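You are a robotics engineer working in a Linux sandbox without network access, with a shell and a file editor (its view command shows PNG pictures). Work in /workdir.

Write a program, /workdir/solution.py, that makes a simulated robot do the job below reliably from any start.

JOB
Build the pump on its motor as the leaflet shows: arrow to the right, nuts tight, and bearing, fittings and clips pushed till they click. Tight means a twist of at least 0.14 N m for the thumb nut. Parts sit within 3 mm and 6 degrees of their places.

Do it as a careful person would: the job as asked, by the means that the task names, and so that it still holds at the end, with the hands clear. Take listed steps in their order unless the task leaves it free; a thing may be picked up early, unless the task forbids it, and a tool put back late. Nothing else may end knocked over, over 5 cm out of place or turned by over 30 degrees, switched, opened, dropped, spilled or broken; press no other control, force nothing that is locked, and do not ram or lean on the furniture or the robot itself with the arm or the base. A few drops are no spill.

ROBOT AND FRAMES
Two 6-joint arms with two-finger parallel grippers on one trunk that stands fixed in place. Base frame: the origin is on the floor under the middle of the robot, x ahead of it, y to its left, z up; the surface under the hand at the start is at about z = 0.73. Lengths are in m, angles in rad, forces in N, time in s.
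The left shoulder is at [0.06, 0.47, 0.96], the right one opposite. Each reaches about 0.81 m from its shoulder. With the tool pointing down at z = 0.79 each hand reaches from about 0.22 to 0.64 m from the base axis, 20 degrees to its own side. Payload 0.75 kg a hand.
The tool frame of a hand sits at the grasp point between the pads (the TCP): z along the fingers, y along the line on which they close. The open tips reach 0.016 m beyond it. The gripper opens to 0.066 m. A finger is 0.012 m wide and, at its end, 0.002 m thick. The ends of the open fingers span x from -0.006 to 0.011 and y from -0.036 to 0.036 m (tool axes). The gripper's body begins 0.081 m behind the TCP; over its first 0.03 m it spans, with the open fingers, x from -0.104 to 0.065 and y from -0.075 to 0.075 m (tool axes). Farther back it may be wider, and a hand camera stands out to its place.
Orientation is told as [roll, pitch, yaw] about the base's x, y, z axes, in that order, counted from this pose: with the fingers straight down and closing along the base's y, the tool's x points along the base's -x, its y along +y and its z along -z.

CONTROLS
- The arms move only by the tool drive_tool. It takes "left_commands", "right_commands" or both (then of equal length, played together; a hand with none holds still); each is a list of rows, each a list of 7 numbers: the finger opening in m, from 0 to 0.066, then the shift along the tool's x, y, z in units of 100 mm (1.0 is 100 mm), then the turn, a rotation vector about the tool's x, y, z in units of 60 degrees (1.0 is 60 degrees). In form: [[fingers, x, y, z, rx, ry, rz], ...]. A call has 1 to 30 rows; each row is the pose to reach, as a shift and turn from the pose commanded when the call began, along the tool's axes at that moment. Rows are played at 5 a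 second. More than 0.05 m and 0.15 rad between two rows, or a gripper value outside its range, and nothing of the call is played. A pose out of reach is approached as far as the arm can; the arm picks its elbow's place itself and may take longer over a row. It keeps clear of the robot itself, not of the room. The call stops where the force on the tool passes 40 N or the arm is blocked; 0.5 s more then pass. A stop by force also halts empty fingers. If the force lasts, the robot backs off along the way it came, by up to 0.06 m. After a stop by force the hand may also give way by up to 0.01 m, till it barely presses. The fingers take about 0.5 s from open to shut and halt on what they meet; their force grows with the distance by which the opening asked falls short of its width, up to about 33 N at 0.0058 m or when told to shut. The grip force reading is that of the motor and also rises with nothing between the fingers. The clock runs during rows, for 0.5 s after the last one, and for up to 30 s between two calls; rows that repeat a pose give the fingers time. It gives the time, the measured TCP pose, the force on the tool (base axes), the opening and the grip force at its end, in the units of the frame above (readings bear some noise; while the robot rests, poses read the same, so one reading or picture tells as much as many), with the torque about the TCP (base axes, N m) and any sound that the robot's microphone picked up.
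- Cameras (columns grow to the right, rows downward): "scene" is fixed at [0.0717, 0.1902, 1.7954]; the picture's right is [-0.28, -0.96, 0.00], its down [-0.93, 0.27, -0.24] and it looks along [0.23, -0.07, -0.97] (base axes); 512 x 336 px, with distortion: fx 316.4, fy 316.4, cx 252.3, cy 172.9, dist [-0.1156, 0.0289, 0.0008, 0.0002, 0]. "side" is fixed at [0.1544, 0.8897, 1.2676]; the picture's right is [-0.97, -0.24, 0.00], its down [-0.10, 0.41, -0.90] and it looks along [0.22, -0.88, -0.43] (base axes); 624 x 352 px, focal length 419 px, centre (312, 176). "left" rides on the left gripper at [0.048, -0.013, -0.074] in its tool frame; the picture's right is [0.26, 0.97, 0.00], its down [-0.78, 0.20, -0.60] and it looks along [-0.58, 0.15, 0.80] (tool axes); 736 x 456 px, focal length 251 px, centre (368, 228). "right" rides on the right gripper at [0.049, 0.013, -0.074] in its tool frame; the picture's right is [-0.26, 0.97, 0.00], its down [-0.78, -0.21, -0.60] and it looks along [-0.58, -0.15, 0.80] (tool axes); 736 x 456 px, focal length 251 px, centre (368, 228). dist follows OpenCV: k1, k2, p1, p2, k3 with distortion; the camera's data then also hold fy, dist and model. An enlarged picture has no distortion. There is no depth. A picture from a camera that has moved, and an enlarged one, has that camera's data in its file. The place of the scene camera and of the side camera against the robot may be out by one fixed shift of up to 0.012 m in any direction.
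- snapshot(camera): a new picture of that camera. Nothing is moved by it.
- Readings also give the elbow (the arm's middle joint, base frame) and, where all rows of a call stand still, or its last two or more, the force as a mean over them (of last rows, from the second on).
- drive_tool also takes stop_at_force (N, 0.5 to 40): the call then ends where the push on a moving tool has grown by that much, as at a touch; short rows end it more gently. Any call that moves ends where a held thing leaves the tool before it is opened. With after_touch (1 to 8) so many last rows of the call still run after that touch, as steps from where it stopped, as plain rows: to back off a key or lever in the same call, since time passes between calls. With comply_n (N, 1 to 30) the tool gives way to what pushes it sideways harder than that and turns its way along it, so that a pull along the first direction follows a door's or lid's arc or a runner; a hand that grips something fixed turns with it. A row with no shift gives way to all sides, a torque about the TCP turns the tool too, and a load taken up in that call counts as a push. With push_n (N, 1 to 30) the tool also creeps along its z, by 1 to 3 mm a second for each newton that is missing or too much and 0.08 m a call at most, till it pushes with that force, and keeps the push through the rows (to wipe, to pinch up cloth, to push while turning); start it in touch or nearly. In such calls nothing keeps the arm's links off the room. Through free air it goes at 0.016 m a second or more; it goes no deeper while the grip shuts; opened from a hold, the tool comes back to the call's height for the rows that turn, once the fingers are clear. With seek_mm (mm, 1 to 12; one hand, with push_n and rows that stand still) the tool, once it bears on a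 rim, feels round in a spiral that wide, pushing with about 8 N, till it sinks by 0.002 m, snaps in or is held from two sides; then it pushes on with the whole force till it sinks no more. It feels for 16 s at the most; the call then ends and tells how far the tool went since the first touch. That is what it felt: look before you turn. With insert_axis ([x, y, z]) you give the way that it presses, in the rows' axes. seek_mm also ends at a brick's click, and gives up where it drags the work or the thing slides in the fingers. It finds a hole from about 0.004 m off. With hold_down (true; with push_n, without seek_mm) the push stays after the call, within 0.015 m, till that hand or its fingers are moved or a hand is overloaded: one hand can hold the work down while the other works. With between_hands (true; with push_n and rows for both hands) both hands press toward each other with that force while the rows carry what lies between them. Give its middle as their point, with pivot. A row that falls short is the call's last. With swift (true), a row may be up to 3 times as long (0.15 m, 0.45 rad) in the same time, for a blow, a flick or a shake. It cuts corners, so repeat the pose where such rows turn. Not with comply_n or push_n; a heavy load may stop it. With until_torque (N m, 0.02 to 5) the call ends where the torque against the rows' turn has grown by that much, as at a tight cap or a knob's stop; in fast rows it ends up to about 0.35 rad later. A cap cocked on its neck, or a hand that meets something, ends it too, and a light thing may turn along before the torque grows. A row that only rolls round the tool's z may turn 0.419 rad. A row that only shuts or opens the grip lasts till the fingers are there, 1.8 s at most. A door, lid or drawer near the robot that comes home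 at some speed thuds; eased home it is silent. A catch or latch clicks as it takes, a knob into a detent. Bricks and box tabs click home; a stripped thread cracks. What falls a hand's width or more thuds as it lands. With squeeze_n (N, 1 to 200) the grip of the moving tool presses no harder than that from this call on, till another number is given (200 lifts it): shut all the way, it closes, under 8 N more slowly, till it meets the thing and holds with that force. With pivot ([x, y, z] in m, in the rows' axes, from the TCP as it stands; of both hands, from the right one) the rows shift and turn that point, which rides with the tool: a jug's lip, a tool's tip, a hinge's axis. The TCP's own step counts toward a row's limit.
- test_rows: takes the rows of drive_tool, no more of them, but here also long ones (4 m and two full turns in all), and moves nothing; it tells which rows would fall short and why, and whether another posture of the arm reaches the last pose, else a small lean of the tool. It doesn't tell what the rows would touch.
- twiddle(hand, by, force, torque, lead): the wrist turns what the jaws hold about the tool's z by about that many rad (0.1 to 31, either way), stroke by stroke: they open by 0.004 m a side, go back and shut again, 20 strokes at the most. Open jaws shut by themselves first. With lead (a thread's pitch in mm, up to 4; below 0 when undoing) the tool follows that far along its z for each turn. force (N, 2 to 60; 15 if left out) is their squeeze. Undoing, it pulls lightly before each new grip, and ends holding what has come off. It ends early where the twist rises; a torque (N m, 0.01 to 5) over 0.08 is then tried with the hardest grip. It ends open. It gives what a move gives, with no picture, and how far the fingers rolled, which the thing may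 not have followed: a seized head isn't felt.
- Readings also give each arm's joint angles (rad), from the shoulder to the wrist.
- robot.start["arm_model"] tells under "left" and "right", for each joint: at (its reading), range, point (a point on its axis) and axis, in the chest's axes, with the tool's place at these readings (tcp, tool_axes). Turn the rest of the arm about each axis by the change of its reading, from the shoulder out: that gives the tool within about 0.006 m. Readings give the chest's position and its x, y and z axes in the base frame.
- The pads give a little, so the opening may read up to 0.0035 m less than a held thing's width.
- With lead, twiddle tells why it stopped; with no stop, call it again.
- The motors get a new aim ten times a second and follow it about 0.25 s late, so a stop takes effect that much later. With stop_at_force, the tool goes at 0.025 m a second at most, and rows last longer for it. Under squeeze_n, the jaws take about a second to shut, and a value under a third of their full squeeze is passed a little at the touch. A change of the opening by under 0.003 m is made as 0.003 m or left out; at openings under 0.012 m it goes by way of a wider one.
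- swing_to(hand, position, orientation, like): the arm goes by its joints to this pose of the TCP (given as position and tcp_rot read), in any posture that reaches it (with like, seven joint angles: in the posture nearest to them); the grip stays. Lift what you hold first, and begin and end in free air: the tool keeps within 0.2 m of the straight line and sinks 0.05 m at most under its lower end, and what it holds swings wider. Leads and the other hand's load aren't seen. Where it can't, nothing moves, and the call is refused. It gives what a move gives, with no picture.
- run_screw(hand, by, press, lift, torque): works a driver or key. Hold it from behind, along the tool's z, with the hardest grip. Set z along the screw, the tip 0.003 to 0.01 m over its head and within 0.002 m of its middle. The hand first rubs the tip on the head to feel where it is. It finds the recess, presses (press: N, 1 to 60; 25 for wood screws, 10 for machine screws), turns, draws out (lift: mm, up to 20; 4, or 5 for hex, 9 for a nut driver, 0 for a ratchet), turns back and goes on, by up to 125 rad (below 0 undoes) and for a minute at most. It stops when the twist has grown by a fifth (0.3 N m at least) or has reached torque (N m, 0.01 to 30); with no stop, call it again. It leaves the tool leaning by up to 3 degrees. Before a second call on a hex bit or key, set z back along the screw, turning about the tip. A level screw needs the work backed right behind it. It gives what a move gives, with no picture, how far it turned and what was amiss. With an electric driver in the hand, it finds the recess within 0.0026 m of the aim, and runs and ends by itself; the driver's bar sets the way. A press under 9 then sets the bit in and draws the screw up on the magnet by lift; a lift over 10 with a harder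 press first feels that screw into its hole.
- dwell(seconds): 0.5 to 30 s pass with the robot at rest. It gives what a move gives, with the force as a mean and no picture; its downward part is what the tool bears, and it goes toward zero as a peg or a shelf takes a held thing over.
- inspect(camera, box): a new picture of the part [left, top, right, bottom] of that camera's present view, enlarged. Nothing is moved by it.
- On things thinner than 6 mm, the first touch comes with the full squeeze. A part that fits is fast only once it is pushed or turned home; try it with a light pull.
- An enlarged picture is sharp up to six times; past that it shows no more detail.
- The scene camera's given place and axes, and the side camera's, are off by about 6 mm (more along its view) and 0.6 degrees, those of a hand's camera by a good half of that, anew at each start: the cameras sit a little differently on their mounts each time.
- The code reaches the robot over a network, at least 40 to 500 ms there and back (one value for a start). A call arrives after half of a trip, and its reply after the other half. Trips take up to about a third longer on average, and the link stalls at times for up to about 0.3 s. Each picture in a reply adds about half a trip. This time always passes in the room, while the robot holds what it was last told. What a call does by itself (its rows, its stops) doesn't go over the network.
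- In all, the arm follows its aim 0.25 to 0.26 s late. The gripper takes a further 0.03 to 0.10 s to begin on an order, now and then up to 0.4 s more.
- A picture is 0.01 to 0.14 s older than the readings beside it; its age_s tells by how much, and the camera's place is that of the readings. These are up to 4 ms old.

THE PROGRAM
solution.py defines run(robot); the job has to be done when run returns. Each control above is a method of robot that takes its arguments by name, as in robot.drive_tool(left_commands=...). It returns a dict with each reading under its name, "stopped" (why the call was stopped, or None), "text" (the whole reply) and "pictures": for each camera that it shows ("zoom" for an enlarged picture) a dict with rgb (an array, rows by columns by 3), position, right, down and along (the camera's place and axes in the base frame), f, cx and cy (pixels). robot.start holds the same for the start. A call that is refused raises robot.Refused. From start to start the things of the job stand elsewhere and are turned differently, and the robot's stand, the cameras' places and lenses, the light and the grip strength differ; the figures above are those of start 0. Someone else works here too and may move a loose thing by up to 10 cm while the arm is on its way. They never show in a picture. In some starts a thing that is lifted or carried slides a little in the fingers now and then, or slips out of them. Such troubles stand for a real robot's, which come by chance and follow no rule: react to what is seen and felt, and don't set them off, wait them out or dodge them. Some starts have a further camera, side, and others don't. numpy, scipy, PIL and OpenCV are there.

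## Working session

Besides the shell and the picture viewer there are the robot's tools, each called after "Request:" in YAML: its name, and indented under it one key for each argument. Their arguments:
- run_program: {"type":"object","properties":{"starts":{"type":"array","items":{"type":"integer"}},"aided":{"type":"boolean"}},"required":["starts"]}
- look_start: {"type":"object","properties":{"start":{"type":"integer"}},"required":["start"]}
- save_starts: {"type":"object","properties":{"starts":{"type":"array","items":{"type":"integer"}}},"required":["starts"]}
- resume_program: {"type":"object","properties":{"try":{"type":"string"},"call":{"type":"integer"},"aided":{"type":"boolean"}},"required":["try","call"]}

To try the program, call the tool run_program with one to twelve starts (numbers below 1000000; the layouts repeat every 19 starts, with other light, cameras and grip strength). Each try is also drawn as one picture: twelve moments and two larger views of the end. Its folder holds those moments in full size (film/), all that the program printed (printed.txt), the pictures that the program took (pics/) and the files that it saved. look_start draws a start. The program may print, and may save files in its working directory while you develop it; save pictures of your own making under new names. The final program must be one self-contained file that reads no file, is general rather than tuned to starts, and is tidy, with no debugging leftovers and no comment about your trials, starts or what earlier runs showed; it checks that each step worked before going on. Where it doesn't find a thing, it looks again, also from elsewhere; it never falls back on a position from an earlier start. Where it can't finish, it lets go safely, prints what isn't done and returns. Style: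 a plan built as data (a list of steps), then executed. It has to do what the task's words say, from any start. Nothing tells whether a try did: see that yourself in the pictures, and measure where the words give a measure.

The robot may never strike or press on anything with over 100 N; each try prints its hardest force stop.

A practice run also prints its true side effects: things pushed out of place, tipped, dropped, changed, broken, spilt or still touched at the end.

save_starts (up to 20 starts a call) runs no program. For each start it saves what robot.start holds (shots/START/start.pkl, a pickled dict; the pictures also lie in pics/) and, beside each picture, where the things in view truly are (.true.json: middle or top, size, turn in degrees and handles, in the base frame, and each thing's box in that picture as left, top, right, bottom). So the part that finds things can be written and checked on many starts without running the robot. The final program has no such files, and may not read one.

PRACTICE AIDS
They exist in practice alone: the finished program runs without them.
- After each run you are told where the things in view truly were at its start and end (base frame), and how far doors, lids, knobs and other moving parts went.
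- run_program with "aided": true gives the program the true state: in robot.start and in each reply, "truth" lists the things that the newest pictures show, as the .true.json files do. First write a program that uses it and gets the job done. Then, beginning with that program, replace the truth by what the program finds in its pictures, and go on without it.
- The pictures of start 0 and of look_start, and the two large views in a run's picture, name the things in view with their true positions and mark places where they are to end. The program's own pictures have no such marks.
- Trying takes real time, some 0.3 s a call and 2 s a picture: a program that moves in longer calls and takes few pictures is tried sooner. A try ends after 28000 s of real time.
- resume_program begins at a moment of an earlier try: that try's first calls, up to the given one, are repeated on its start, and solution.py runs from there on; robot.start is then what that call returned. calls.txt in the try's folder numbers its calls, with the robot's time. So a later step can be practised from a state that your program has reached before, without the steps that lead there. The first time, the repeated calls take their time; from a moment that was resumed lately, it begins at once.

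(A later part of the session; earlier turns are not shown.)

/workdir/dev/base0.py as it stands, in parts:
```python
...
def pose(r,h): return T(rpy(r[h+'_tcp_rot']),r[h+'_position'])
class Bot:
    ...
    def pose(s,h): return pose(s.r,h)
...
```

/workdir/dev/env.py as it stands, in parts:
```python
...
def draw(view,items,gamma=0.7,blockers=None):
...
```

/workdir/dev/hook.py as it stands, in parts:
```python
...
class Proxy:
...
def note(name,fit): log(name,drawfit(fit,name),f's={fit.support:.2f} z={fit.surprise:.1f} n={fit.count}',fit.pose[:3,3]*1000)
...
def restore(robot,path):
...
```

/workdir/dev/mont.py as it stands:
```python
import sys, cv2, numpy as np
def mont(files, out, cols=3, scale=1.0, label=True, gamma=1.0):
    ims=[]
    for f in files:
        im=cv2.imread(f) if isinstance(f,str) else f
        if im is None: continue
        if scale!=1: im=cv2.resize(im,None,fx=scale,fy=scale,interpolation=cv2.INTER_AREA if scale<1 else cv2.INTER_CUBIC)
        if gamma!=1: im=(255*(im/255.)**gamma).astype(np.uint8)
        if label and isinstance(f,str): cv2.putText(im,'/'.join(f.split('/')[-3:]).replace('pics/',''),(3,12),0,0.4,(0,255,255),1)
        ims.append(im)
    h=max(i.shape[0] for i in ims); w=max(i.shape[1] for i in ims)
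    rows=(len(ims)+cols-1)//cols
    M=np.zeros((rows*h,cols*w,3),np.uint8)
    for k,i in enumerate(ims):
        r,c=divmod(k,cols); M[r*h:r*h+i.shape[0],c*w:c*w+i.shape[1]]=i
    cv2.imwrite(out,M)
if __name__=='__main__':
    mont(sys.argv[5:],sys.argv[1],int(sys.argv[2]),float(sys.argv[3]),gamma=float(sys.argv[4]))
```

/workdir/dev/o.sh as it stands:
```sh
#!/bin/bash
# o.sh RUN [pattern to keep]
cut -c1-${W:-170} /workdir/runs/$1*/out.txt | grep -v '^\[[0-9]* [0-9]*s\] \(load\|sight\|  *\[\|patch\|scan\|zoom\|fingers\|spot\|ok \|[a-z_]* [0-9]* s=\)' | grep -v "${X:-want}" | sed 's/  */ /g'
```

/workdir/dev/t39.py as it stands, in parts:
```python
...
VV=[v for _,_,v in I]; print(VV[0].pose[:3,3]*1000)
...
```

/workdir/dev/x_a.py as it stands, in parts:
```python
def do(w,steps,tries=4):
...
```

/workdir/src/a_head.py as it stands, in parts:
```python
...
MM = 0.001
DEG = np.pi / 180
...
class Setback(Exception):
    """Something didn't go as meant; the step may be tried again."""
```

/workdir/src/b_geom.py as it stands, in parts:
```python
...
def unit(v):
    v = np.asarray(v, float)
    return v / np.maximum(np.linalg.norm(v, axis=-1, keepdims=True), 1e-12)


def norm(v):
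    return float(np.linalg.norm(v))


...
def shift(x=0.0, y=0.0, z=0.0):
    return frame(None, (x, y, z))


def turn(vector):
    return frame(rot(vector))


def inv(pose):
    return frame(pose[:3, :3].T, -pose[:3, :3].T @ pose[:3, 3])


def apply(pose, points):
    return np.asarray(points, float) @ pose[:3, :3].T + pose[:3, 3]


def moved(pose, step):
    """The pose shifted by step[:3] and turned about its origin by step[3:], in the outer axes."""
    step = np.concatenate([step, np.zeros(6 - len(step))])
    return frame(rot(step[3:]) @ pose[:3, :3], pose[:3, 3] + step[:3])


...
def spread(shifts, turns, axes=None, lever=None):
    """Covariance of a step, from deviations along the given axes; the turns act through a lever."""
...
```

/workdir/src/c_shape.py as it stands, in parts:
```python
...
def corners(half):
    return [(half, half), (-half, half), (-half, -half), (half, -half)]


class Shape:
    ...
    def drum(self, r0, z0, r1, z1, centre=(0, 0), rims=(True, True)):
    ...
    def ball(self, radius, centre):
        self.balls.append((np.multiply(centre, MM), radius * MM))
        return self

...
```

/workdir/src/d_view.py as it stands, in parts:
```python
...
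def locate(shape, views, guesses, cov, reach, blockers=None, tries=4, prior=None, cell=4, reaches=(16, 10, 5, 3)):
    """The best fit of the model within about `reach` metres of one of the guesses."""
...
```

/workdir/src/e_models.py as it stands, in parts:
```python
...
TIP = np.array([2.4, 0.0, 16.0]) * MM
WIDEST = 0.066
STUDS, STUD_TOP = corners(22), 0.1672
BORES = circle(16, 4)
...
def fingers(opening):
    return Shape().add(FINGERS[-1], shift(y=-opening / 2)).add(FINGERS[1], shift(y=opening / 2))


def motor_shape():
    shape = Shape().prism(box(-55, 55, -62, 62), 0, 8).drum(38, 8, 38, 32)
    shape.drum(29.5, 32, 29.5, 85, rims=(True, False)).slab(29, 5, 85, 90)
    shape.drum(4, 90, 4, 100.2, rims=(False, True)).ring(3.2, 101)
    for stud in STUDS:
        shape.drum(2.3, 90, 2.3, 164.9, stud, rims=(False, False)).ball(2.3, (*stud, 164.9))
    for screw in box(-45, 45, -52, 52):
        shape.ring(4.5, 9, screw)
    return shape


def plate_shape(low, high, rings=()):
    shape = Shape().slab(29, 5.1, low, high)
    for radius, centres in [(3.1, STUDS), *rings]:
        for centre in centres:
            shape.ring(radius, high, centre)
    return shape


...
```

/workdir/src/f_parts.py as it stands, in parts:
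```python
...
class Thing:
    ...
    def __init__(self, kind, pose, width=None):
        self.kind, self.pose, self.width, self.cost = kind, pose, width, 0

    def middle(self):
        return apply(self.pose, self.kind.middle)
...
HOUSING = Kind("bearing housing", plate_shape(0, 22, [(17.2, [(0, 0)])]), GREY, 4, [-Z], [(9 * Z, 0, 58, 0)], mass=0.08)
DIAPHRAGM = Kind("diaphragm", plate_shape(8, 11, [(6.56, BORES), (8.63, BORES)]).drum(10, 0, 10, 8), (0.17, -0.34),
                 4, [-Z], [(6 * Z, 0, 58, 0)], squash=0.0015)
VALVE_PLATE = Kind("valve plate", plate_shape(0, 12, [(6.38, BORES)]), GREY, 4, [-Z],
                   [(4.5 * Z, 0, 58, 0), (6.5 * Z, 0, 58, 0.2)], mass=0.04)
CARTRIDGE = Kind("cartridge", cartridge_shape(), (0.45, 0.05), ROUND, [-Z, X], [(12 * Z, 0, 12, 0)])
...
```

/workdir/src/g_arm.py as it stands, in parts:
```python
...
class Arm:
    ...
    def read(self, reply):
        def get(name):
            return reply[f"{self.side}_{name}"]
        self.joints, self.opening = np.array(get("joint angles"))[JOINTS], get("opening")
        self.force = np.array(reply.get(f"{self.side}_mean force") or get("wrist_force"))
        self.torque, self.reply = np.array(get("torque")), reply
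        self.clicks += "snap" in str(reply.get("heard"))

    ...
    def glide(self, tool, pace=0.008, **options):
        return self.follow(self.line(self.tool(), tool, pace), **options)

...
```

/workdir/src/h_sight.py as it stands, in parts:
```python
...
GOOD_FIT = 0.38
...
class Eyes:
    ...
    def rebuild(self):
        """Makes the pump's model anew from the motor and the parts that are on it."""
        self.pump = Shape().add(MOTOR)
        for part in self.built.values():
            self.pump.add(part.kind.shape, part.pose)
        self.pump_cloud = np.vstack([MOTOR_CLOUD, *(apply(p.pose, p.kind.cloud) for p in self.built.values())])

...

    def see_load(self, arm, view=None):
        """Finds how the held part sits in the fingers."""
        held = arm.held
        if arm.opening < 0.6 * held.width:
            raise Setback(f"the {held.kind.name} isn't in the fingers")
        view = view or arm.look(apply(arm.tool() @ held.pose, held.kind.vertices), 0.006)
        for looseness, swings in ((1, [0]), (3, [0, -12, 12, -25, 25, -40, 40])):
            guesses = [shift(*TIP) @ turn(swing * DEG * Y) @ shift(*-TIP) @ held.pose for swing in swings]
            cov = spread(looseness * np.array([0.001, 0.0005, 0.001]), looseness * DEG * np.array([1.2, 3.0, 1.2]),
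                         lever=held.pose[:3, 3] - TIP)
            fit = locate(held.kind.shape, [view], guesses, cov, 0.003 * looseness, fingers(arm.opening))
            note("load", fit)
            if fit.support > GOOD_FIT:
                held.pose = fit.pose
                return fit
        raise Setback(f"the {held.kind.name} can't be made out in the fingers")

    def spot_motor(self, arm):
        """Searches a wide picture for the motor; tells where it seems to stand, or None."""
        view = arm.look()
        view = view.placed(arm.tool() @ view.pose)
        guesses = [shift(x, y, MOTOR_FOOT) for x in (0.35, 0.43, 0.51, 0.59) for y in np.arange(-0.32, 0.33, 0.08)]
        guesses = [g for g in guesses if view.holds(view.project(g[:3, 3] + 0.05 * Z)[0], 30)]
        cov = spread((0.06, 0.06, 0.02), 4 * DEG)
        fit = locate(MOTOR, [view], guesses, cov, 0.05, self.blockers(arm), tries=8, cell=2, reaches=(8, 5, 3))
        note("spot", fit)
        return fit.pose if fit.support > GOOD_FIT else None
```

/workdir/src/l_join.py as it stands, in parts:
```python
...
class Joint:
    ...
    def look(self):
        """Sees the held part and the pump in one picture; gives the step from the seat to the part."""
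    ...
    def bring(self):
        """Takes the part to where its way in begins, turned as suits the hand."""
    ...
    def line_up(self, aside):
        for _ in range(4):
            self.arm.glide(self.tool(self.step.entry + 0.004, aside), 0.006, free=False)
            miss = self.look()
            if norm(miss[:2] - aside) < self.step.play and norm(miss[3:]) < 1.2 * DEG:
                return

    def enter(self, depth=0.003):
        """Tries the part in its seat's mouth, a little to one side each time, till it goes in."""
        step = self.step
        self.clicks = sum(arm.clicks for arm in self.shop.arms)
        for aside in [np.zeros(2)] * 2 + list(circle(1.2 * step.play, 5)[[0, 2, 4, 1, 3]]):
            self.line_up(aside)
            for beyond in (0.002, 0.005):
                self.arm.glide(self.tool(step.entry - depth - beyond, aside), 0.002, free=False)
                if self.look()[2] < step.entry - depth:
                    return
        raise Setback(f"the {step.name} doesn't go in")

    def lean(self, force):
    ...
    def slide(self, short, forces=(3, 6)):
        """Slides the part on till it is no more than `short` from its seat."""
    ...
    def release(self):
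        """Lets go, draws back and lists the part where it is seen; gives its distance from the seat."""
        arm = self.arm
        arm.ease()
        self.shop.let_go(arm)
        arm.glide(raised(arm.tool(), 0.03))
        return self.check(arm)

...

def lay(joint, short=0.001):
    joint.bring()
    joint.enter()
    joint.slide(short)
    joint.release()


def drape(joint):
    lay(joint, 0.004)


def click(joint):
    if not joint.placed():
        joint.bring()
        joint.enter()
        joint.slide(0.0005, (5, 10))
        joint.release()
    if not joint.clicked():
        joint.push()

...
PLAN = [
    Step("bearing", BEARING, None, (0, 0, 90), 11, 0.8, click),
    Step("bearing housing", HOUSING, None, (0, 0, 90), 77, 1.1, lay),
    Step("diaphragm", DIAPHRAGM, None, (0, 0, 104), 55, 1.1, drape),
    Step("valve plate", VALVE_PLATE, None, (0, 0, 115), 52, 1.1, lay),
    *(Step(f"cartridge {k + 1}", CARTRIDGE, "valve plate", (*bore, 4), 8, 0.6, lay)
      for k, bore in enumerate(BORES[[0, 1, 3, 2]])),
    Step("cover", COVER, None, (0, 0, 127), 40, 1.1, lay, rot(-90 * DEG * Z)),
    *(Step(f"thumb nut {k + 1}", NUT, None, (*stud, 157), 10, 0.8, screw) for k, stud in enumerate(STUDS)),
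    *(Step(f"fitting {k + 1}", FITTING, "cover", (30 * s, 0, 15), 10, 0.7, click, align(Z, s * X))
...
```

View /workdir/dev/m.png

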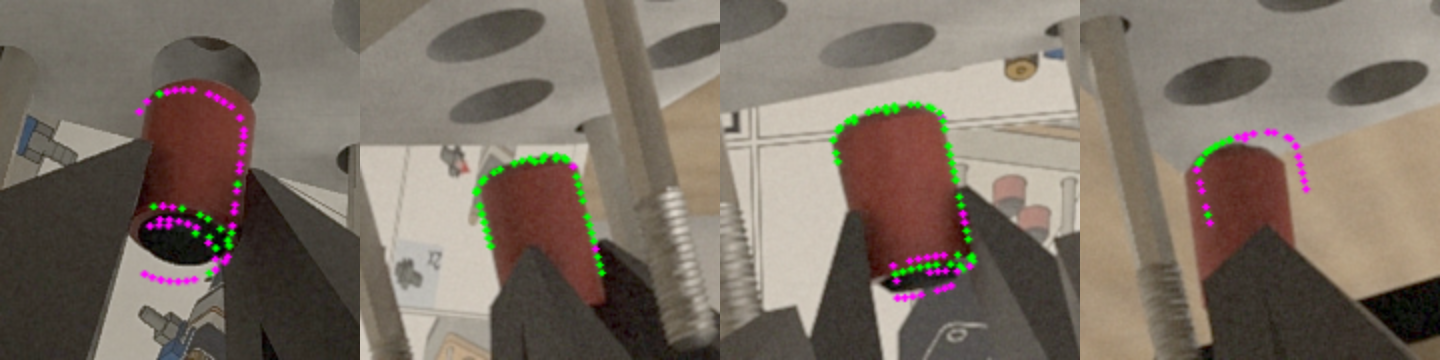

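```bash
cd /workdir && ls runs/025_start0 runs/025_start0/pics | head -60; sed -n '276,292p' runs/025_start0/calls.txt | cut -c1-200; X=zzz W=230 dev/o.sh 025 | sed -n '18,60p'
```

```text
runs/025_start0:
calls.txt
film
film.png
fits
out.txt
pics
printed.txt
solution.py
state_cart_held.pkl
state_cartridge_1.pkl
views_cart.pkl

runs/025_start0/pics:
303_zoom.json
303_zoom.png
307_left.json
307_left.png
308_zoom.json
308_zoom.png
309_zoom.json
309_zoom.png
310_zoom.json
310_zoom.png
311_zoom.json
311_zoom.png
313_zoom.json
313_zoom.png
315_zoom.json
315_zoom.png
318_zoom.json
318_zoom.png
320_zoom.json
320_zoom.png
323_zoom.json
323_zoom.png
325_zoom.json
325_zoom.png
326_zoom.json
326_zoom.png
329_zoom.json
329_zoom.png
332_zoom.json
332_zoom.png
335_zoom.json
335_zoom.png
337_zoom.json
337_zoom.png
339_zoom.json
339_zoom.png
341_zoom.json
341_zoom.png
343_zoom.json
343_zoom.png
345_zoom.json
345_zoom.png
347_zoom.json
347_zoom.png
349_zoom.json
349_zoom.png
276 516.8 s drive_tool
277 517.1 s inspect
278 517.8 s inspect
279 525.1 s drive_tool
280 527.8 s drive_tool
281 528.2 s inspect
282 536.6 s drive_tool
283 540.1 s drive_tool
284 540.4 s inspect
285 547.6 s drive_tool
286 547.9 s inspect
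287 555.1 s drive_tool
288 555.5 s inspect
289 558.0 s drive_tool
290 558.3 s inspect
291 560.6 s drive_tool
292 561.0 s inspect
[276 157s] want -0.2 -13.9 23.5 -3.1 -14.6 4.7 | over 0.2 -4.1 6.5 0.1 -9.4 1.3 | mm 0.1 -0.8 0.7 | E -0.1 0.2 -2.3 | mu [0.29 0.63 0.7 0.04 0.01]
[277 158s] J [-0.1 -0.6 12.6 0.1 0.1 -0. ] F [ 0. 0. -1.]
[277 158s] SAVED cart_held call 277 clock None
[280 169s] want 873.7 679.5 223.0 3100.8 -1175.6 -3100.8 | over -39.7 -22.5 -8.0 -134.8 25.6 129.8 | mm 8.7 -2.2 17.8 | E -0.6 0.5 -3.7 | mu [0.33 0.74 0.59 0.06 0. ]
[283 182s] want 477.5 261.8 -530.7 -4229.5 490.3 4905.6 | over 5.5 -29.8 22.7 45.5 -52.3 -53.6 | mm -11.2 3.0 0.0 | E 0.9 2.1 -0.5 | mu [0.35 1.08 0.97 0.12 0. ]
[285 191s] want -841.2 -28.8 78.4 2532.9 -49.9 -3791.1 | over -6.8 19.8 -24.4 96.1 44.9 -72.9 | mm 6.9 7.9 13.2 | E 1.1 2.2 -1.0 | mu [0.35 1.1 0.94 0.17 0. ]
[287 199s] want -467.7 -876.4 240.5 -1418.1 716.7 1993.5 | over -66.3 56.4 -6.5 35.1 -32.7 -85.5 | mm 13.0 -9.7 -10.9 | E 1.5 2.1 -2.9 | mu [0.36 1.27 0.92 0.04 0. ]
[288 200s] J [-0.1 -0.6 12.6 2.4 0.6 0. ] F [ 0. 0. -1.]
[289 203s] want 15.6 -18.5 49.7 -52.0 -36.7 39.1 | over -3.6 2.5 -0.7 -3.0 -7.3 0.9 | mm 2.8 0.5 -0.8 | E -0.1 0.2 -2.3 | mu [0.29 0.63 0.7 0.04 0.01]
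[290 204s] J [-0.9 -2.4 10.6 0.6 0.6 0. ] F [ 1. -2. 1.]
[291 206s] want 7.7 -8.2 14.2 -17.4 1.0 11.5 | over -5.7 0.2 0.8 -3.6 -2.0 0.5 | mm 3.3 2.5 -0.1 | E -0.1 0.2 -2.3 | mu [0.29 0.63 0.7 0.04 0.01]
[292 207s] J [ 2.8 -4. 12.1 0.3 -0.1 0. ] F [-1. 3. -0.]
[293 209s] want 8.9 -6.0 13.3 -5.5 -9.0 8.9 | over -1.9 4.0 -4.3 0.5 -4.0 3.1 | mm 1.6 -0.5 -0.8 | E -0.1 0.2 -2.3 | mu [0.29 0.63 0.7 0.04 0.01]
[294 211s] J [-0.1 -1.9 10.2 0.2 0.3 0. ] F [-0. 0. -0.]
[295 213s] want 4.4 -5.6 5.7 -5.8 2.9 -0.0 | over -3.4 3.6 -0.7 -2.2 -5.9 2.0 | mm 2.3 0.6 -1.5 | E -0.1 0.2 -2.3 | mu [0.29 0.63 0.7 0.04 0.01]
[296 214s] J [ 0.2 -2.6 10.4 -0.3 0.1 -0. ] F [ 2. -2. -0.]
[297 220s] want 2.7 2.7 18.4 -0.6 -15.4 8.9 | over -2.7 -2.7 1.6 -3.4 -7.6 1.1 | mm 2.3 0.2 1.7 | E -0.1 0.2 -2.3 | mu [0.29 0.63 0.7 0.04 0.01]
[298 222s] J [ 0.2 -2.8 4.5 -0.3 0.2 0. ] F [0. 1. 0.]
[299 230s] want 3.4 3.1 11.1 -0.0 -6.9 7.6 | over -3.4 -3.1 -10.1 -3.0 5.9 1.4 | mm 3.0 0.6 5.4 | E -0.1 0.2 -2.3 | mu [0.29 0.63 0.7 0.04 0.01]
[300 233s] J [ 0.3 -3.3 4.2 -0.2 0.3 -0. ] F [-1. 2. -0.]
[302 245s] J [ 0.4 -2.9 1.9 0.6 0.8 0. ] F [0. 1. 4.]
[305 266s] J [ 0.9 -3.2 -1.2 1.4 2. -0. ] F [ 0. 1. -0.]
[307 270s] want -0.1 -21.7 -59.9 13.3 75.6 -33.6 | over 0.1 -3.3 5.9 0.7 -6.6 5.6 | mm -0.2 -0.3 0.2 | E -0.1 0.2 -2.3 | mu [0.29 0.63 0.7 0.04 0. ]
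[308 271s] CHECK cartridge 1 [ 0.2 -0.7 -0.09 2.65 2.05 -0. ]
[308 271s] SAVED cartridge_1 call 308 clock None
```

```bash
cd /workdir/dev && cat >> t39.py <<'E'
print('---')
rays=[]
for v in VV:
    f=locate(CARTRIDGE.shape,[v],[C],spread(.004,1*DEG),.005,B,tries=6); pt=apply(f.pose,.004*Z); rays.append((v.pose[:3,3],unit(pt-v.pose[:3,3]))); print(round(f.support,2),pt*1000,v.pose[:3,3]*1000,v.f,v.centre)
for i,j in itertools.combinations(range(4),2):
    (a,u),(b,w_)=rays[i],rays[j]; s,t=np.linalg.lstsq(np.column_stack([u,-w_]),b-a,rcond=None)[0]; print(i,j,(a+s*u)*1000,norm(a+s*u-b-t*w_)*1000)
tool=VV[0].pose@inv(w.arms[0].camera)
ims=[draw(v,[(fingers(.0101),tool)],.5) for v in VV]
cv2.imwrite('m.png',np.vstack([np.hstack(ims[:2]),np.hstack(ims[2:4])]))
E
python3 t39.py | tail -10
```

```text
0.53 [ 16.051  -0.592 137.112] [-61.162 -12.466 206.389] 462.6 [297.3 420.4]
0.67 [ 15.459  -0.456 140.412] [-137.223 -156.198  190.697] 869.9 [381.4 763.9]
0.52 [ 17.161  -1.581 140.151] [-215.866  -24.791  203.322] 1097.7 [406.9 645.9]
0.46 [ 16.445  -2.201 141.691] [ -26.876 -194.213  202.624] 812.4 [404.8 738.7]
0 1 [ 13.111  -1.044 139.75 ] 1.6821255734194211
0 2 [ 10.633  -1.425 141.973] 0.8058080235518177
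0 3 [ 14.497  -0.831 138.507] 3.541154917343323
1 2 [ 14.048  -1.895 140.877] 0.11422714889767707
1 3 [ 17.306   1.428 139.803] 0.7015895404738702
2 3 [ 16.369  -1.66  140.366] 1.1318711724846113
```

View /workdir/dev/m.png

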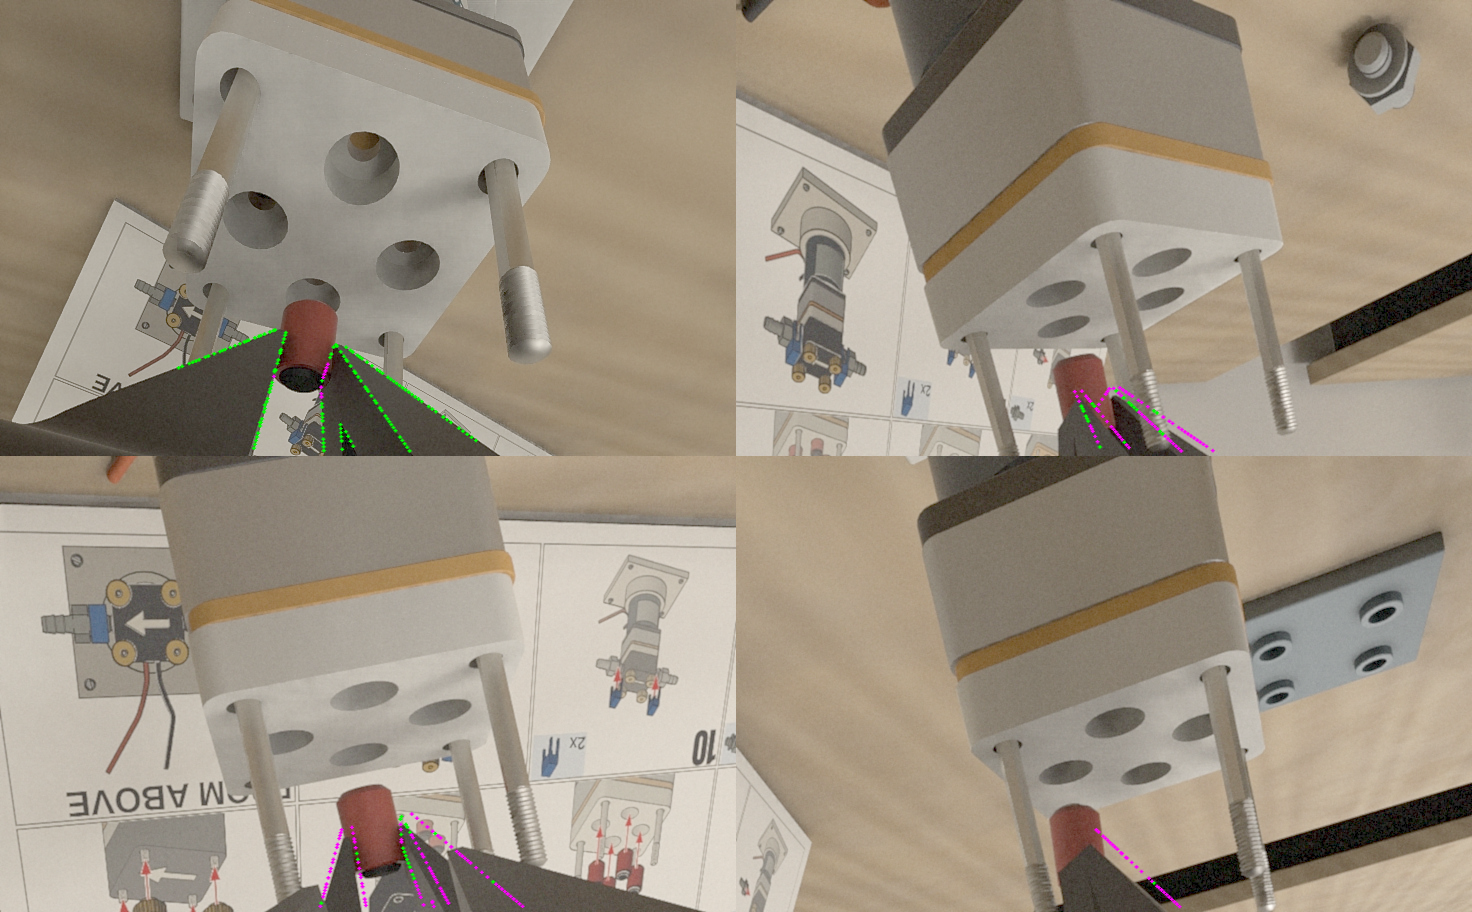

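```bash
cd /workdir && python3 - <<'E'
import re
def sub(f,a,b,n=1):
    s=open(f).read(); assert s.count(a)>=1,(f,a); open(f,'w').write(s.replace(a,b))
sub('src/e_models.py','corners(22), 0.1672','corners(22), 0.1667')
sub('src/e_models.py','shape.drum(2.3, 90, 2.3, 164.9, stud, rims=(False, False)).ball(2.3, (*stud, 164.9))','shape.drum(2.3, 90, 2.3, 164.4, stud, rims=(False, False)).ball(2.3, (*stud, 164.4))')
sub('src/f_parts.py','plate_shape(8, 11, [(6.56, BORES), (8.63, BORES)]).drum(10, 0, 10, 8)','plate_shape(7, 11, [(6.56, BORES), (8.63, BORES)]).drum(10, 0, 10, 7)')
sub('src/f_parts.py','[(6.38, BORES)]','[(6.32, BORES)]')
sub('src/f_parts.py','''        self.kind, self.pose, self.width, self.cost = kind, pose, width, 0
''','''        self.kind, self.pose, self.width, self.cost = kind, pose, width, 0
        self.anchor = None
''')
sub('src/l_join.py','(0, 0, 104), 55','(0, 0, 105), 55')
sub('src/l_join.py','(0, 0, 115), 52','(0, 0, 116), 51')
sub('src/l_join.py','(*bore, 4), 8,','(*bore, 4.7), 7.3,')
sub('src/l_join.py','(0, 0, 127), 40','(0, 0, 128), 39')
sub('src/l_join.py','(*stud, 157), 10','(*stud, 158), 9')
s=open('src/h_sight.py').read()
a=s.index('    def see_load'); b=s.index('    def spot_motor')
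s=s[:a]+'''    def see_load(self, arm, view=None):
        """Finds how the held part sits in the fingers: it may have slid along its axis or swung between the pads."""
        held = arm.held
        if arm.opening < 0.6 * held.width:
            raise Setback(f"the {held.kind.name} isn't in the fingers")
        view = view or arm.look(apply(arm.tool() @ held.pose, held.kind.vertices), 0.006)
        fresh = held.anchor is None
        prior = held.pose if fresh else held.anchor
        for looseness, swings in ((1, [0]), (3, [0, -12, 12, -25, 25, -40, 40])):
            guesses = [shift(*TIP) @ turn(swing * DEG * Y) @ shift(*-TIP) @ held.pose for swing in swings]
            across = 0.0008 if fresh else 0.00025
            cov = looseness ** 2 * (spread((across, across, 0.001), 0, prior)
                                    + spread(0, DEG * np.array([0.8, 3.0, 0.8]), lever=prior[:3, 3] - TIP))
            fit = locate(held.kind.shape, [view], guesses, cov, 0.003 * looseness, fingers(arm.opening), prior=prior)
            note("load", fit)
            if fit.support > GOOD_FIT:
                held.pose = fit.pose
                if fresh or fit.surprise * looseness > 3:
                    held.anchor = fit.pose
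                return fit
        raise Setback(f"the {held.kind.name} can't be made out in the fingers")

'''+s[b:]
open('src/h_sight.py','w').write(s)
sub('src/l_join.py','''norm(miss[3:]) < 1.2 * DEG:''','''norm(miss[3:]) < self.step.play / self.kind.radius:''')
sub('src/l_join.py','''                if self.look()[2] < step.entry - depth:
                    return
        raise Setback(f"the {step.name} doesn't go in")
''','''                height = self.look()[2] - step.entry
                if height < -depth:
                    return
            self.sound(height)
        raise Setback(f"the {step.name} doesn't go in")

    def sound(self, height):
        """The part stands on the seat's rim, which tells how far from the camera it truly is."""
        arm, held = self.arm, self.arm.held
        ray = unit(held.pose[:3, 3] - arm.camera[:3, 3])
        slope = ray @ held.pose[:3, 2]
        if abs(height) < 0.0025:
            held.pose = held.anchor = moved(held.pose, -0.7 * height * slope / (slope ** 2 + 0.1) * ray)
''')
sub('src/l_join.py','''def drape(joint):
    lay(joint, 0.004)
''','''def drape(joint):
    """The fingertips reach below the soft sheet, so it is let go a little above its seat."""
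    joint.bring()
    joint.enter()
    for _ in range(3):
        overhang = joint.kind.sole - apply(inv(joint.arm.held.pose), TIP)[2] + 0.005 * abs(joint.arm.held.pose[0, 2])
        short = max(overhang, 0) + 0.002
        joint.arm.glide(joint.tool(short), 0.005, free=False)
        if joint.look()[2] < short + 0.002:
            break
    joint.release()
''')
sub('src/l_join.py','joint.kind.sole','0.007')
sub('src/l_join.py','def lay(joint, short=0.001):','def lay(joint):')
sub('src/l_join.py','joint.slide(short)\n    joint.release()','joint.slide(0.001)\n    joint.release()')
E
cat > dev/x_t.py <<'E'
def run(robot):
    w,_=restore(Proxy(robot),'/workdir/runs/025_start0/state_cartridge_1.pkl')
    for k,z in (('diaphragm',105),('valve plate',116),('cartridge 1',120.7)): w.eyes.built[k].pose[2,3]=z*MM
    w.eyes.rebuild()
    do(w,PLAN[5:9])
E
dev/build.sh hook.py x_a.py x_t.py
```

```text
1934 solution.py
```

Request:
resume_program:
  try: "025_start0"
  call: 308

```text
start 0: the program ran to its end; ended at 968 s after 217 calls; force stops 0; side effects: quad valve is still touched; picture: runs/026_start0/film.png
truly, at the start (base frame, m): bearing housing middle [0.259, 0.318, 0.741], turned -129.0 degrees; pump diaphragm middle [0.614, 0.382, 0.735], turned 68.0 degrees; valve plate middle [0.376, 0.145, 0.736], turned -18.0 degrees; valve cartridge middle [0.248, 0.166, 0.739], turned -177.0 degrees; valve cartridge middle [0.295, 0.192, 0.739], turned 119.0 degrees; valve cartridge middle [0.541, 0.153, 0.739], turned 93.0 degrees; valve cartridge middle [0.386, -0.007, 0.736], turned -105.0 degrees; pump cover middle [0.27, -0.081, 0.745], turned -123.0 degrees; drive bearing middle [0.349, -0.015, 0.737], turned 174.0 degrees; thumb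 nut middle [0.363, -0.102, 0.737], turned 104.0 degrees; thumb nut middle [0.344, -0.186, 0.737], turned 27.0 degrees; thumb nut middle [0.477, -0.168, 0.737], turned -171.0 degrees; thumb nut middle [0.41, -0.11, 0.737], turned 145.0 degrees; port fitting middle [0.505, 0.257, 0.742], turned 76.0 degrees; port clip middle [0.561, -0.21, 0.737], turned 168.0 degrees; port fitting middle [0.311, -0.244, 0.742], turned 54.0 degrees
truly, at the end (base frame, m): bearing housing middle [0.46, 0.0, 0.833], turned -90.0 degrees; pump diaphragm middle [0.459, 0.001, 0.842], turned 0.0 degrees; valve plate middle [0.46, 0.001, 0.854], turned 0.0 degrees; valve cartridge middle [0.46, -0.015, 0.861], turned -91.0 degrees; valve cartridge middle [0.46, 0.017, 0.863], turned -127.0 degrees; valve cartridge middle [0.476, 0.001, 0.861], turned 162.0 degrees; valve cartridge middle [0.444, 0.004, 0.924], turned 13.0 degrees; pump cover middle [0.27, -0.081, 0.745], turned -123.0 degrees; thumb nut middle [0.363, -0.102, 0.737], turned 104.0 degrees; thumb nut middle [0.344, -0.186, 0.737], turned 27.0 degrees; thumb nut middle [0.477, -0.168, 0.737], turned -171.0 degrees; thumb nut middle [0.41, -0.11, 0.737], turned 145.0 degrees; port fitting middle [0.505, 0.257, 0.742], turned 76.0 degrees; port clip middle [0.561, -0.21, 0.737], turned 168.0 degrees; port fitting middle [0.311, -0.244, 0.742], turned 54.0 degrees; port clip middle [0.459, -0.249, 0.737], turned -25.0 degrees
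```

```bash
cd /workdir && dev/o.sh 026 | head -120
```

```text
[308 129s] STEP cartridge 2
[308 129s] LEG cartridge left 15 True 0.79 [294.04 194.62 738.59] [456.33 16.72 853.01]
[316 142s] miss [ 5.72 -0.34 24.54]
[318 145s] miss [-0.18 0.15 0.22]
[319 146s] grip 0.0105 33.0
[321 150s] held [-1.26 0.1 1.07 -0.25 -2.37 0.06] [-1.47 0.3 1.29 -0.49 -2.53 0.12]
[323 158s] J [ 1. -0.7 55. -0.2 -0.2 -0. ] F [-1. 2. -1.]
[325 163s] J [ 0.8 0.8 13. 1.2 -0.2 -0. ] F [-2. 3. -1.]
[327 166s] J [ 1.8 -2.5 10.9 -1. -0.1 -0. ] F [ 1. -1. 0.]
[329 169s] J [ 0.9 -0. 15.5 -0.5 0.2 0. ] F [-3. 4. -1.]
[331 172s] J [ 0.1 -0.6 12.3 -0.1 -0. 0. ] F [ 0. -0. -0.]
[333 179s] J [-0.3 -1.7 3.5 -0.7 0.1 -0. ] F [ 1. -0. -1.]
[335 190s] J [-0.3 -2.5 2.7 -3.1 -0.1 -0. ] F [ 0. -0. 0.]
[337 203s] J [-0.3 -1.7 -0.9 1.1 0.2 0. ] F [ 3. -3. 6.]
[341 214s] CHECK cartridge 2 [-0.25 -0.81 -0.81 1.63 0.59 -0. ]
[342 214s] SAVED cartridge_2 call 342 clock None
[342 214s] STEP cartridge 3
[342 215s] LEG cartridge left 30 True 2.03 [245.89 167.65 739.22] [456.22 -15.26 853.03]
[349 226s] miss [12.12 -0.08 21.96]
[351 228s] miss [-0.96 -2.19 1.11]
[353 230s] miss [-0.11 0.05 0.08]
[354 232s] grip 0.0101 33.0
[356 235s] held [-0.84 0.1 -0.64 -0.32 -1.79 0.17] [-0.96 0.17 -0.56 -0.4 -1.82 0.22]
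[358 244s] J [-1.9 -1.7 55.1 -3.2 0.2 -0. ] F [ 0. -2. 0.]
[360 247s] J [ 2.1 1.3 57.4 -0.3 -0.3 0. ] F [ 2. -3. 1.]
[362 252s] J [ 1.1 2. 11.3 -0.1 0.2 0. ] F [-0. 0. 0.]
[364 255s] J [ 0.8 -0.6 13.8 -0.4 -0.2 0. ] F [ 2. -1. 1.]
[366 259s] J [-0.3 0.8 10.4 0.3 0.4 0. ] F [ 1. -0. 0.]
[368 262s] J [ 0.2 1. 8.2 1.1 0.3 -0. ] F [ 2. -3. -1.]
[370 272s] J [-0.1 -0.8 5.1 -0.8 -0.4 0. ] F [-0. 0. -0.]
[372 286s] J [ 0.6 -0.8 2.1 4.2 0.1 -0. ] F [ 2. -1. 4.]
[374 302s] J [ 0.7 -1.2 1.7 -0.1 -0.2 0. ] F [ 1. -1. -1.]
[376 314s] J [ 0.3 0.4 -0.5 1.1 -0.7 0. ] F [ 1. -2. 6.]
[380 325s] CHECK cartridge 3 [ 0.13 -0.19 -1.57 0.56 -0.03 -0. ]
[381 325s] SAVED cartridge_3 call 381 clock None
[381 325s] STEP cartridge 4
[381 328s] LEG cartridge right 128 False 5.9 [384.67 -6.67 734.24] [ 371.93 -292.66 736. ]
[388 342s] miss [12.63 -6.15 30.69]
[390 345s] miss [ 0.26 -3.6 6.39]
[392 347s] miss [ 0.1 -2.81 3.7 ]
[394 349s] miss [-2.11 -1.54 2.85]
[395 351s] grip 0.0105 33.1
[397 354s] held [-0.14 1.57 0.45 0.4 0.13 0.52] [-2.24 0.05 3.32 0.47 0.04 0.61]
[403 373s] LEG cartridge right 52 True 3.28 [ 366.27 -280.6 735.12] [440.25 0.86 853.08]
[409 381s] SETBACK the cartridge isn't where it was
[410 382s] SAVED setback call 410 clock None
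[414 389s] LEG cartridge right 52 True 3.28 [ 367.05 -278.66 733.84] [440.25 0.85 853.09]
[420 398s] miss [-18.85 0.73 16.32]
[422 401s] miss [-3.24 0.84 -2.15]
[424 403s] miss [-3.41 0.73 -1.73]
[426 404s] miss [-0.69 -0.66 -0.36]
[427 406s] grip 0.0105 33.4
[429 409s] held [-0.08 0.46 0.3 0.02 -0.6 -0.02] [-0.77 -0.17 -0.06 -0.09 -0.59 0.12]
[431 418s] J [ 7.8 2.5 74.6 2.2 -3.5 0. ] F [ 0. 0. -1.]
[433 422s] J [-0.6 -2.4 64.5 -3.8 -1.4 0. ] F [-1. -2. -0.]
[435 425s] J [-0.9 -1.6 59.2 -0.2 -0.8 -0. ] F [-1. -1. -0.]
[437 429s] J [ 3. 0.9 13.9 -0.3 -0.7 -0. ] F [-0. -0. 0.]
[439 432s] J [ 2.3 0.1 13.9 -0.3 -0.6 -0. ] F [1. 1. 0.]
[441 434s] J [ 2.3 0.2 14. -0.2 -0.3 -0. ] F [ 1. 2. -1.]
[443 438s] J [ 1.8 0.7 12.6 0.1 -0.6 0. ] F [-0. -0. 1.]
[445 444s] J [ 2.8 -0.2 7.2 -0.3 -0.9 -0. ] F [-0. -1. 0.]
[447 452s] J [ 3.4 -1.1 7.4 -0.8 -0.6 -0. ] F [1. 0. 3.]
[449 458s] J [ 1.7 -0.4 16.7 -0.3 -0.6 -0. ] F [ 0. -0. -0.]
[451 460s] J [ 2.6 0. 14. -0.2 -0.5 0. ] F [-0. 2. -1.]
[453 463s] J [ 2.4 -0.1 14.2 -0.1 -0.5 0. ] F [-1. -0. -0.]
[455 466s] J [ 2.9 -0.1 14.2 -0.1 -0.8 -0. ] F [ 0. 1. -1.]
[457 472s] J [ 2.4 -0.7 7.1 -0.4 -0.9 0. ] F [-0. -1. -0.]
[459 481s] J [ 2. -1.7 5.8 -0.8 -0.4 -0. ] F [ 1. -0. 2.]
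[461 486s] J [ 2.5 0.3 16. -0. -1. 0. ] F [ 0. -2. -0.]
[463 490s] J [ 2. 0.1 13. -0.1 -0.3 -0. ] F [ 0. 0. -0.]
[465 493s] J [ 2.6 0.2 13. -0.1 -0.6 -0. ] F [ 1. 1. -2.]
[467 496s] J [ 2.3 0.7 12.8 0.2 -0.3 0. ] F [-0. -1. -1.]
[469 503s] J [ 3.9 -0.3 7.4 -0.3 -0.9 0. ] F [-1. 1. -0.]
[471 513s] J [ 4.2 -1.2 7.3 -0.6 -1.1 -0. ] F [0. 2. 0.]
[473 519s] J [ 1.6 0.3 17.2 -0.3 -1. -0. ] F [-1. 1. -0.]
[475 522s] J [ 1.1 0.2 14.3 -0. -0.5 -0. ] F [-0. -0. 0.]
[477 525s] J [ 1. 0.6 13.3 -0.1 -0.6 0. ] F [0. 1. 0.]
[479 528s] J [ 1.9 -0.4 15.2 -0.4 -0.4 -0. ] F [ 0. 2. -1.]
[481 535s] J [ 1.5 -1.2 6.8 -2. -0.4 0. ] F [-0. -1. -0.]
[483 546s] J [ 2.1 -1.7 5.5 1. -0.9 -0. ] F [1. 1. 3.]
[485 551s] J [ 2.3 -0.4 17.4 -0. -0.8 0. ] F [-1. -2. -1.]
[487 554s] J [ 1.7 -1.4 15.3 -0.4 -0.8 0. ] F [ 0. 1. -0.]
[489 557s] J [ 1.8 -1.1 15.1 -0.2 -0.6 0. ] F [-0. -0. -1.]
[491 560s] J [ 2. -1.2 15.4 -0.2 -0.4 0. ] F [-1. -0. -1.]
[493 566s] J [ 1.7 -0.5 6.3 4.9 -0.4 -0. ] F [-0. 0. 0.]
[495 576s] J [ 5.3 -1.5 7.4 -6.1 -1.3 -0. ] F [-1. 2. 1.]
[497 582s] J [ 1.9 0.3 16.9 -0.3 -0.6 -0. ] F [0. 1. 1.]
[499 586s] J [ 2.4 -1.9 15.3 -9.5 -0. 0. ] F [0. 2. 0.]
[501 590s] J [ 0.4 -0.1 12.5 -0.8 -0.2 0. ] F [ 0. -1. -0.]
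[503 593s] J [ 0.7 0.9 13.4 0.6 -0.3 0. ] F [-1. -1. -0.]
[505 604s] J [ 1.8 1.1 7. 0.2 -0.4 -0. ] F [-1. -2. -0.]
[507 618s] J [ 2.5 -0.2 7. -0.5 -0.6 -0. ] F [0. 1. 2.]
[509 624s] J [-0.7 1. 15.2 15.4 -1.4 0. ] F [-0. -2. 0.]
[511 629s] J [ 4.9 2. 17.6 -1.9 -1.2 0. ] F [ 1. 0. -1.]
[513 632s] J [ 2.9 -0.4 15.8 0. -0.9 -0. ] F [-0. -0. -0.]
[515 635s] J [ 2.2 -0.9 14. 1.1 -0.7 -0. ] F [ 1. 2. -1.]
[517 640s] J [ 2.4 -0.5 7.2 0.4 -0.3 0. ] F [0. 2. 0.]
[519 646s] J [ 1.9 -2. 7.1 -3.5 -1.1 -0. ] F [-0. 0. 0.]
[519 646s] SETBACK the cartridge 4 doesn't go in
[520 650s] SAVED setback call 520 clock None
[522 660s] SETBACK no hand can get at the place
[523 661s] SAVED setback call 523 clock None
[524 663s] SETBACK no hand can get at the place
[525 663s] SAVED setback call 525 clock None
```

```bash
cd /workdir && grep -n "^\[\(44[1-7]\) " runs/026_start0/out.txt | cut -c1-150 | head -20; ls runs/026_start0/fits | grep -v "load\|sight" | head -30
```

```text
155:[441 434s] load 90 s=0.46 z=0.1 n=94 [11.13 -0.15 23.3 ]
156:[441 434s] sight 91 s=0.56 z=1.3 n=553 [456.95   0.67 732.18]
157:[441 434s]    J [ 2.3  0.2 14.  -0.2 -0.3 -0. ] F [ 1.  2. -1.]
158:[443 437s] load 92 s=0.46 z=0.1 n=97 [11.15 -0.15 23.26]
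159:[443 438s] sight 93 s=0.57 z=1.3 n=524 [456.72   1.49 732.36]
160:[443 438s]    J [ 1.8  0.7 12.6  0.1 -0.6  0. ] F [-0. -0.  1.]
161:[445 444s] load 94 s=0.48 z=0.1 n=98 [11.15 -0.15 23.27]
162:[445 444s] sight 95 s=0.56 z=0.7 n=451 [456.64   0.84 732.37]
163:[445 444s]    J [ 2.8 -0.2  7.2 -0.3 -0.9 -0. ] F [-0. -1.  0.]
164:[447 452s] load 96 s=0.47 z=0.1 n=97 [11.13 -0.17 23.32]
165:[447 452s] sight 97 s=0.57 z=1.5 n=456 [456.95   1.34 733.25]
166:[447 452s]    J [ 3.4 -1.1  7.4 -0.8 -0.6 -0. ] F [1. 0. 3.]
0001_scan.jpg
0002_bearing_housing.jpg
0025_side_done.jpg
0026_scan.jpg
0054_side_done.jpg
0055_scan.jpg
0066_scan.jpg
0070_side_setback.jpg
0071_scan.jpg
0072_cartridge.jpg
0073_scan.jpg
0173_side_setback.jpg
0174_side_setback.jpg
0175_side_setback.jpg
```

```bash
cd /workdir && f=runs/026_start0/fits; python3 dev/mont.py dev/m.png 2 1 1 $f/0093_sight.jpg $f/0097_sight.jpg $f/0054_side_done.jpg $f/0173_side_setback.jpg
```

```text
(no output)
```

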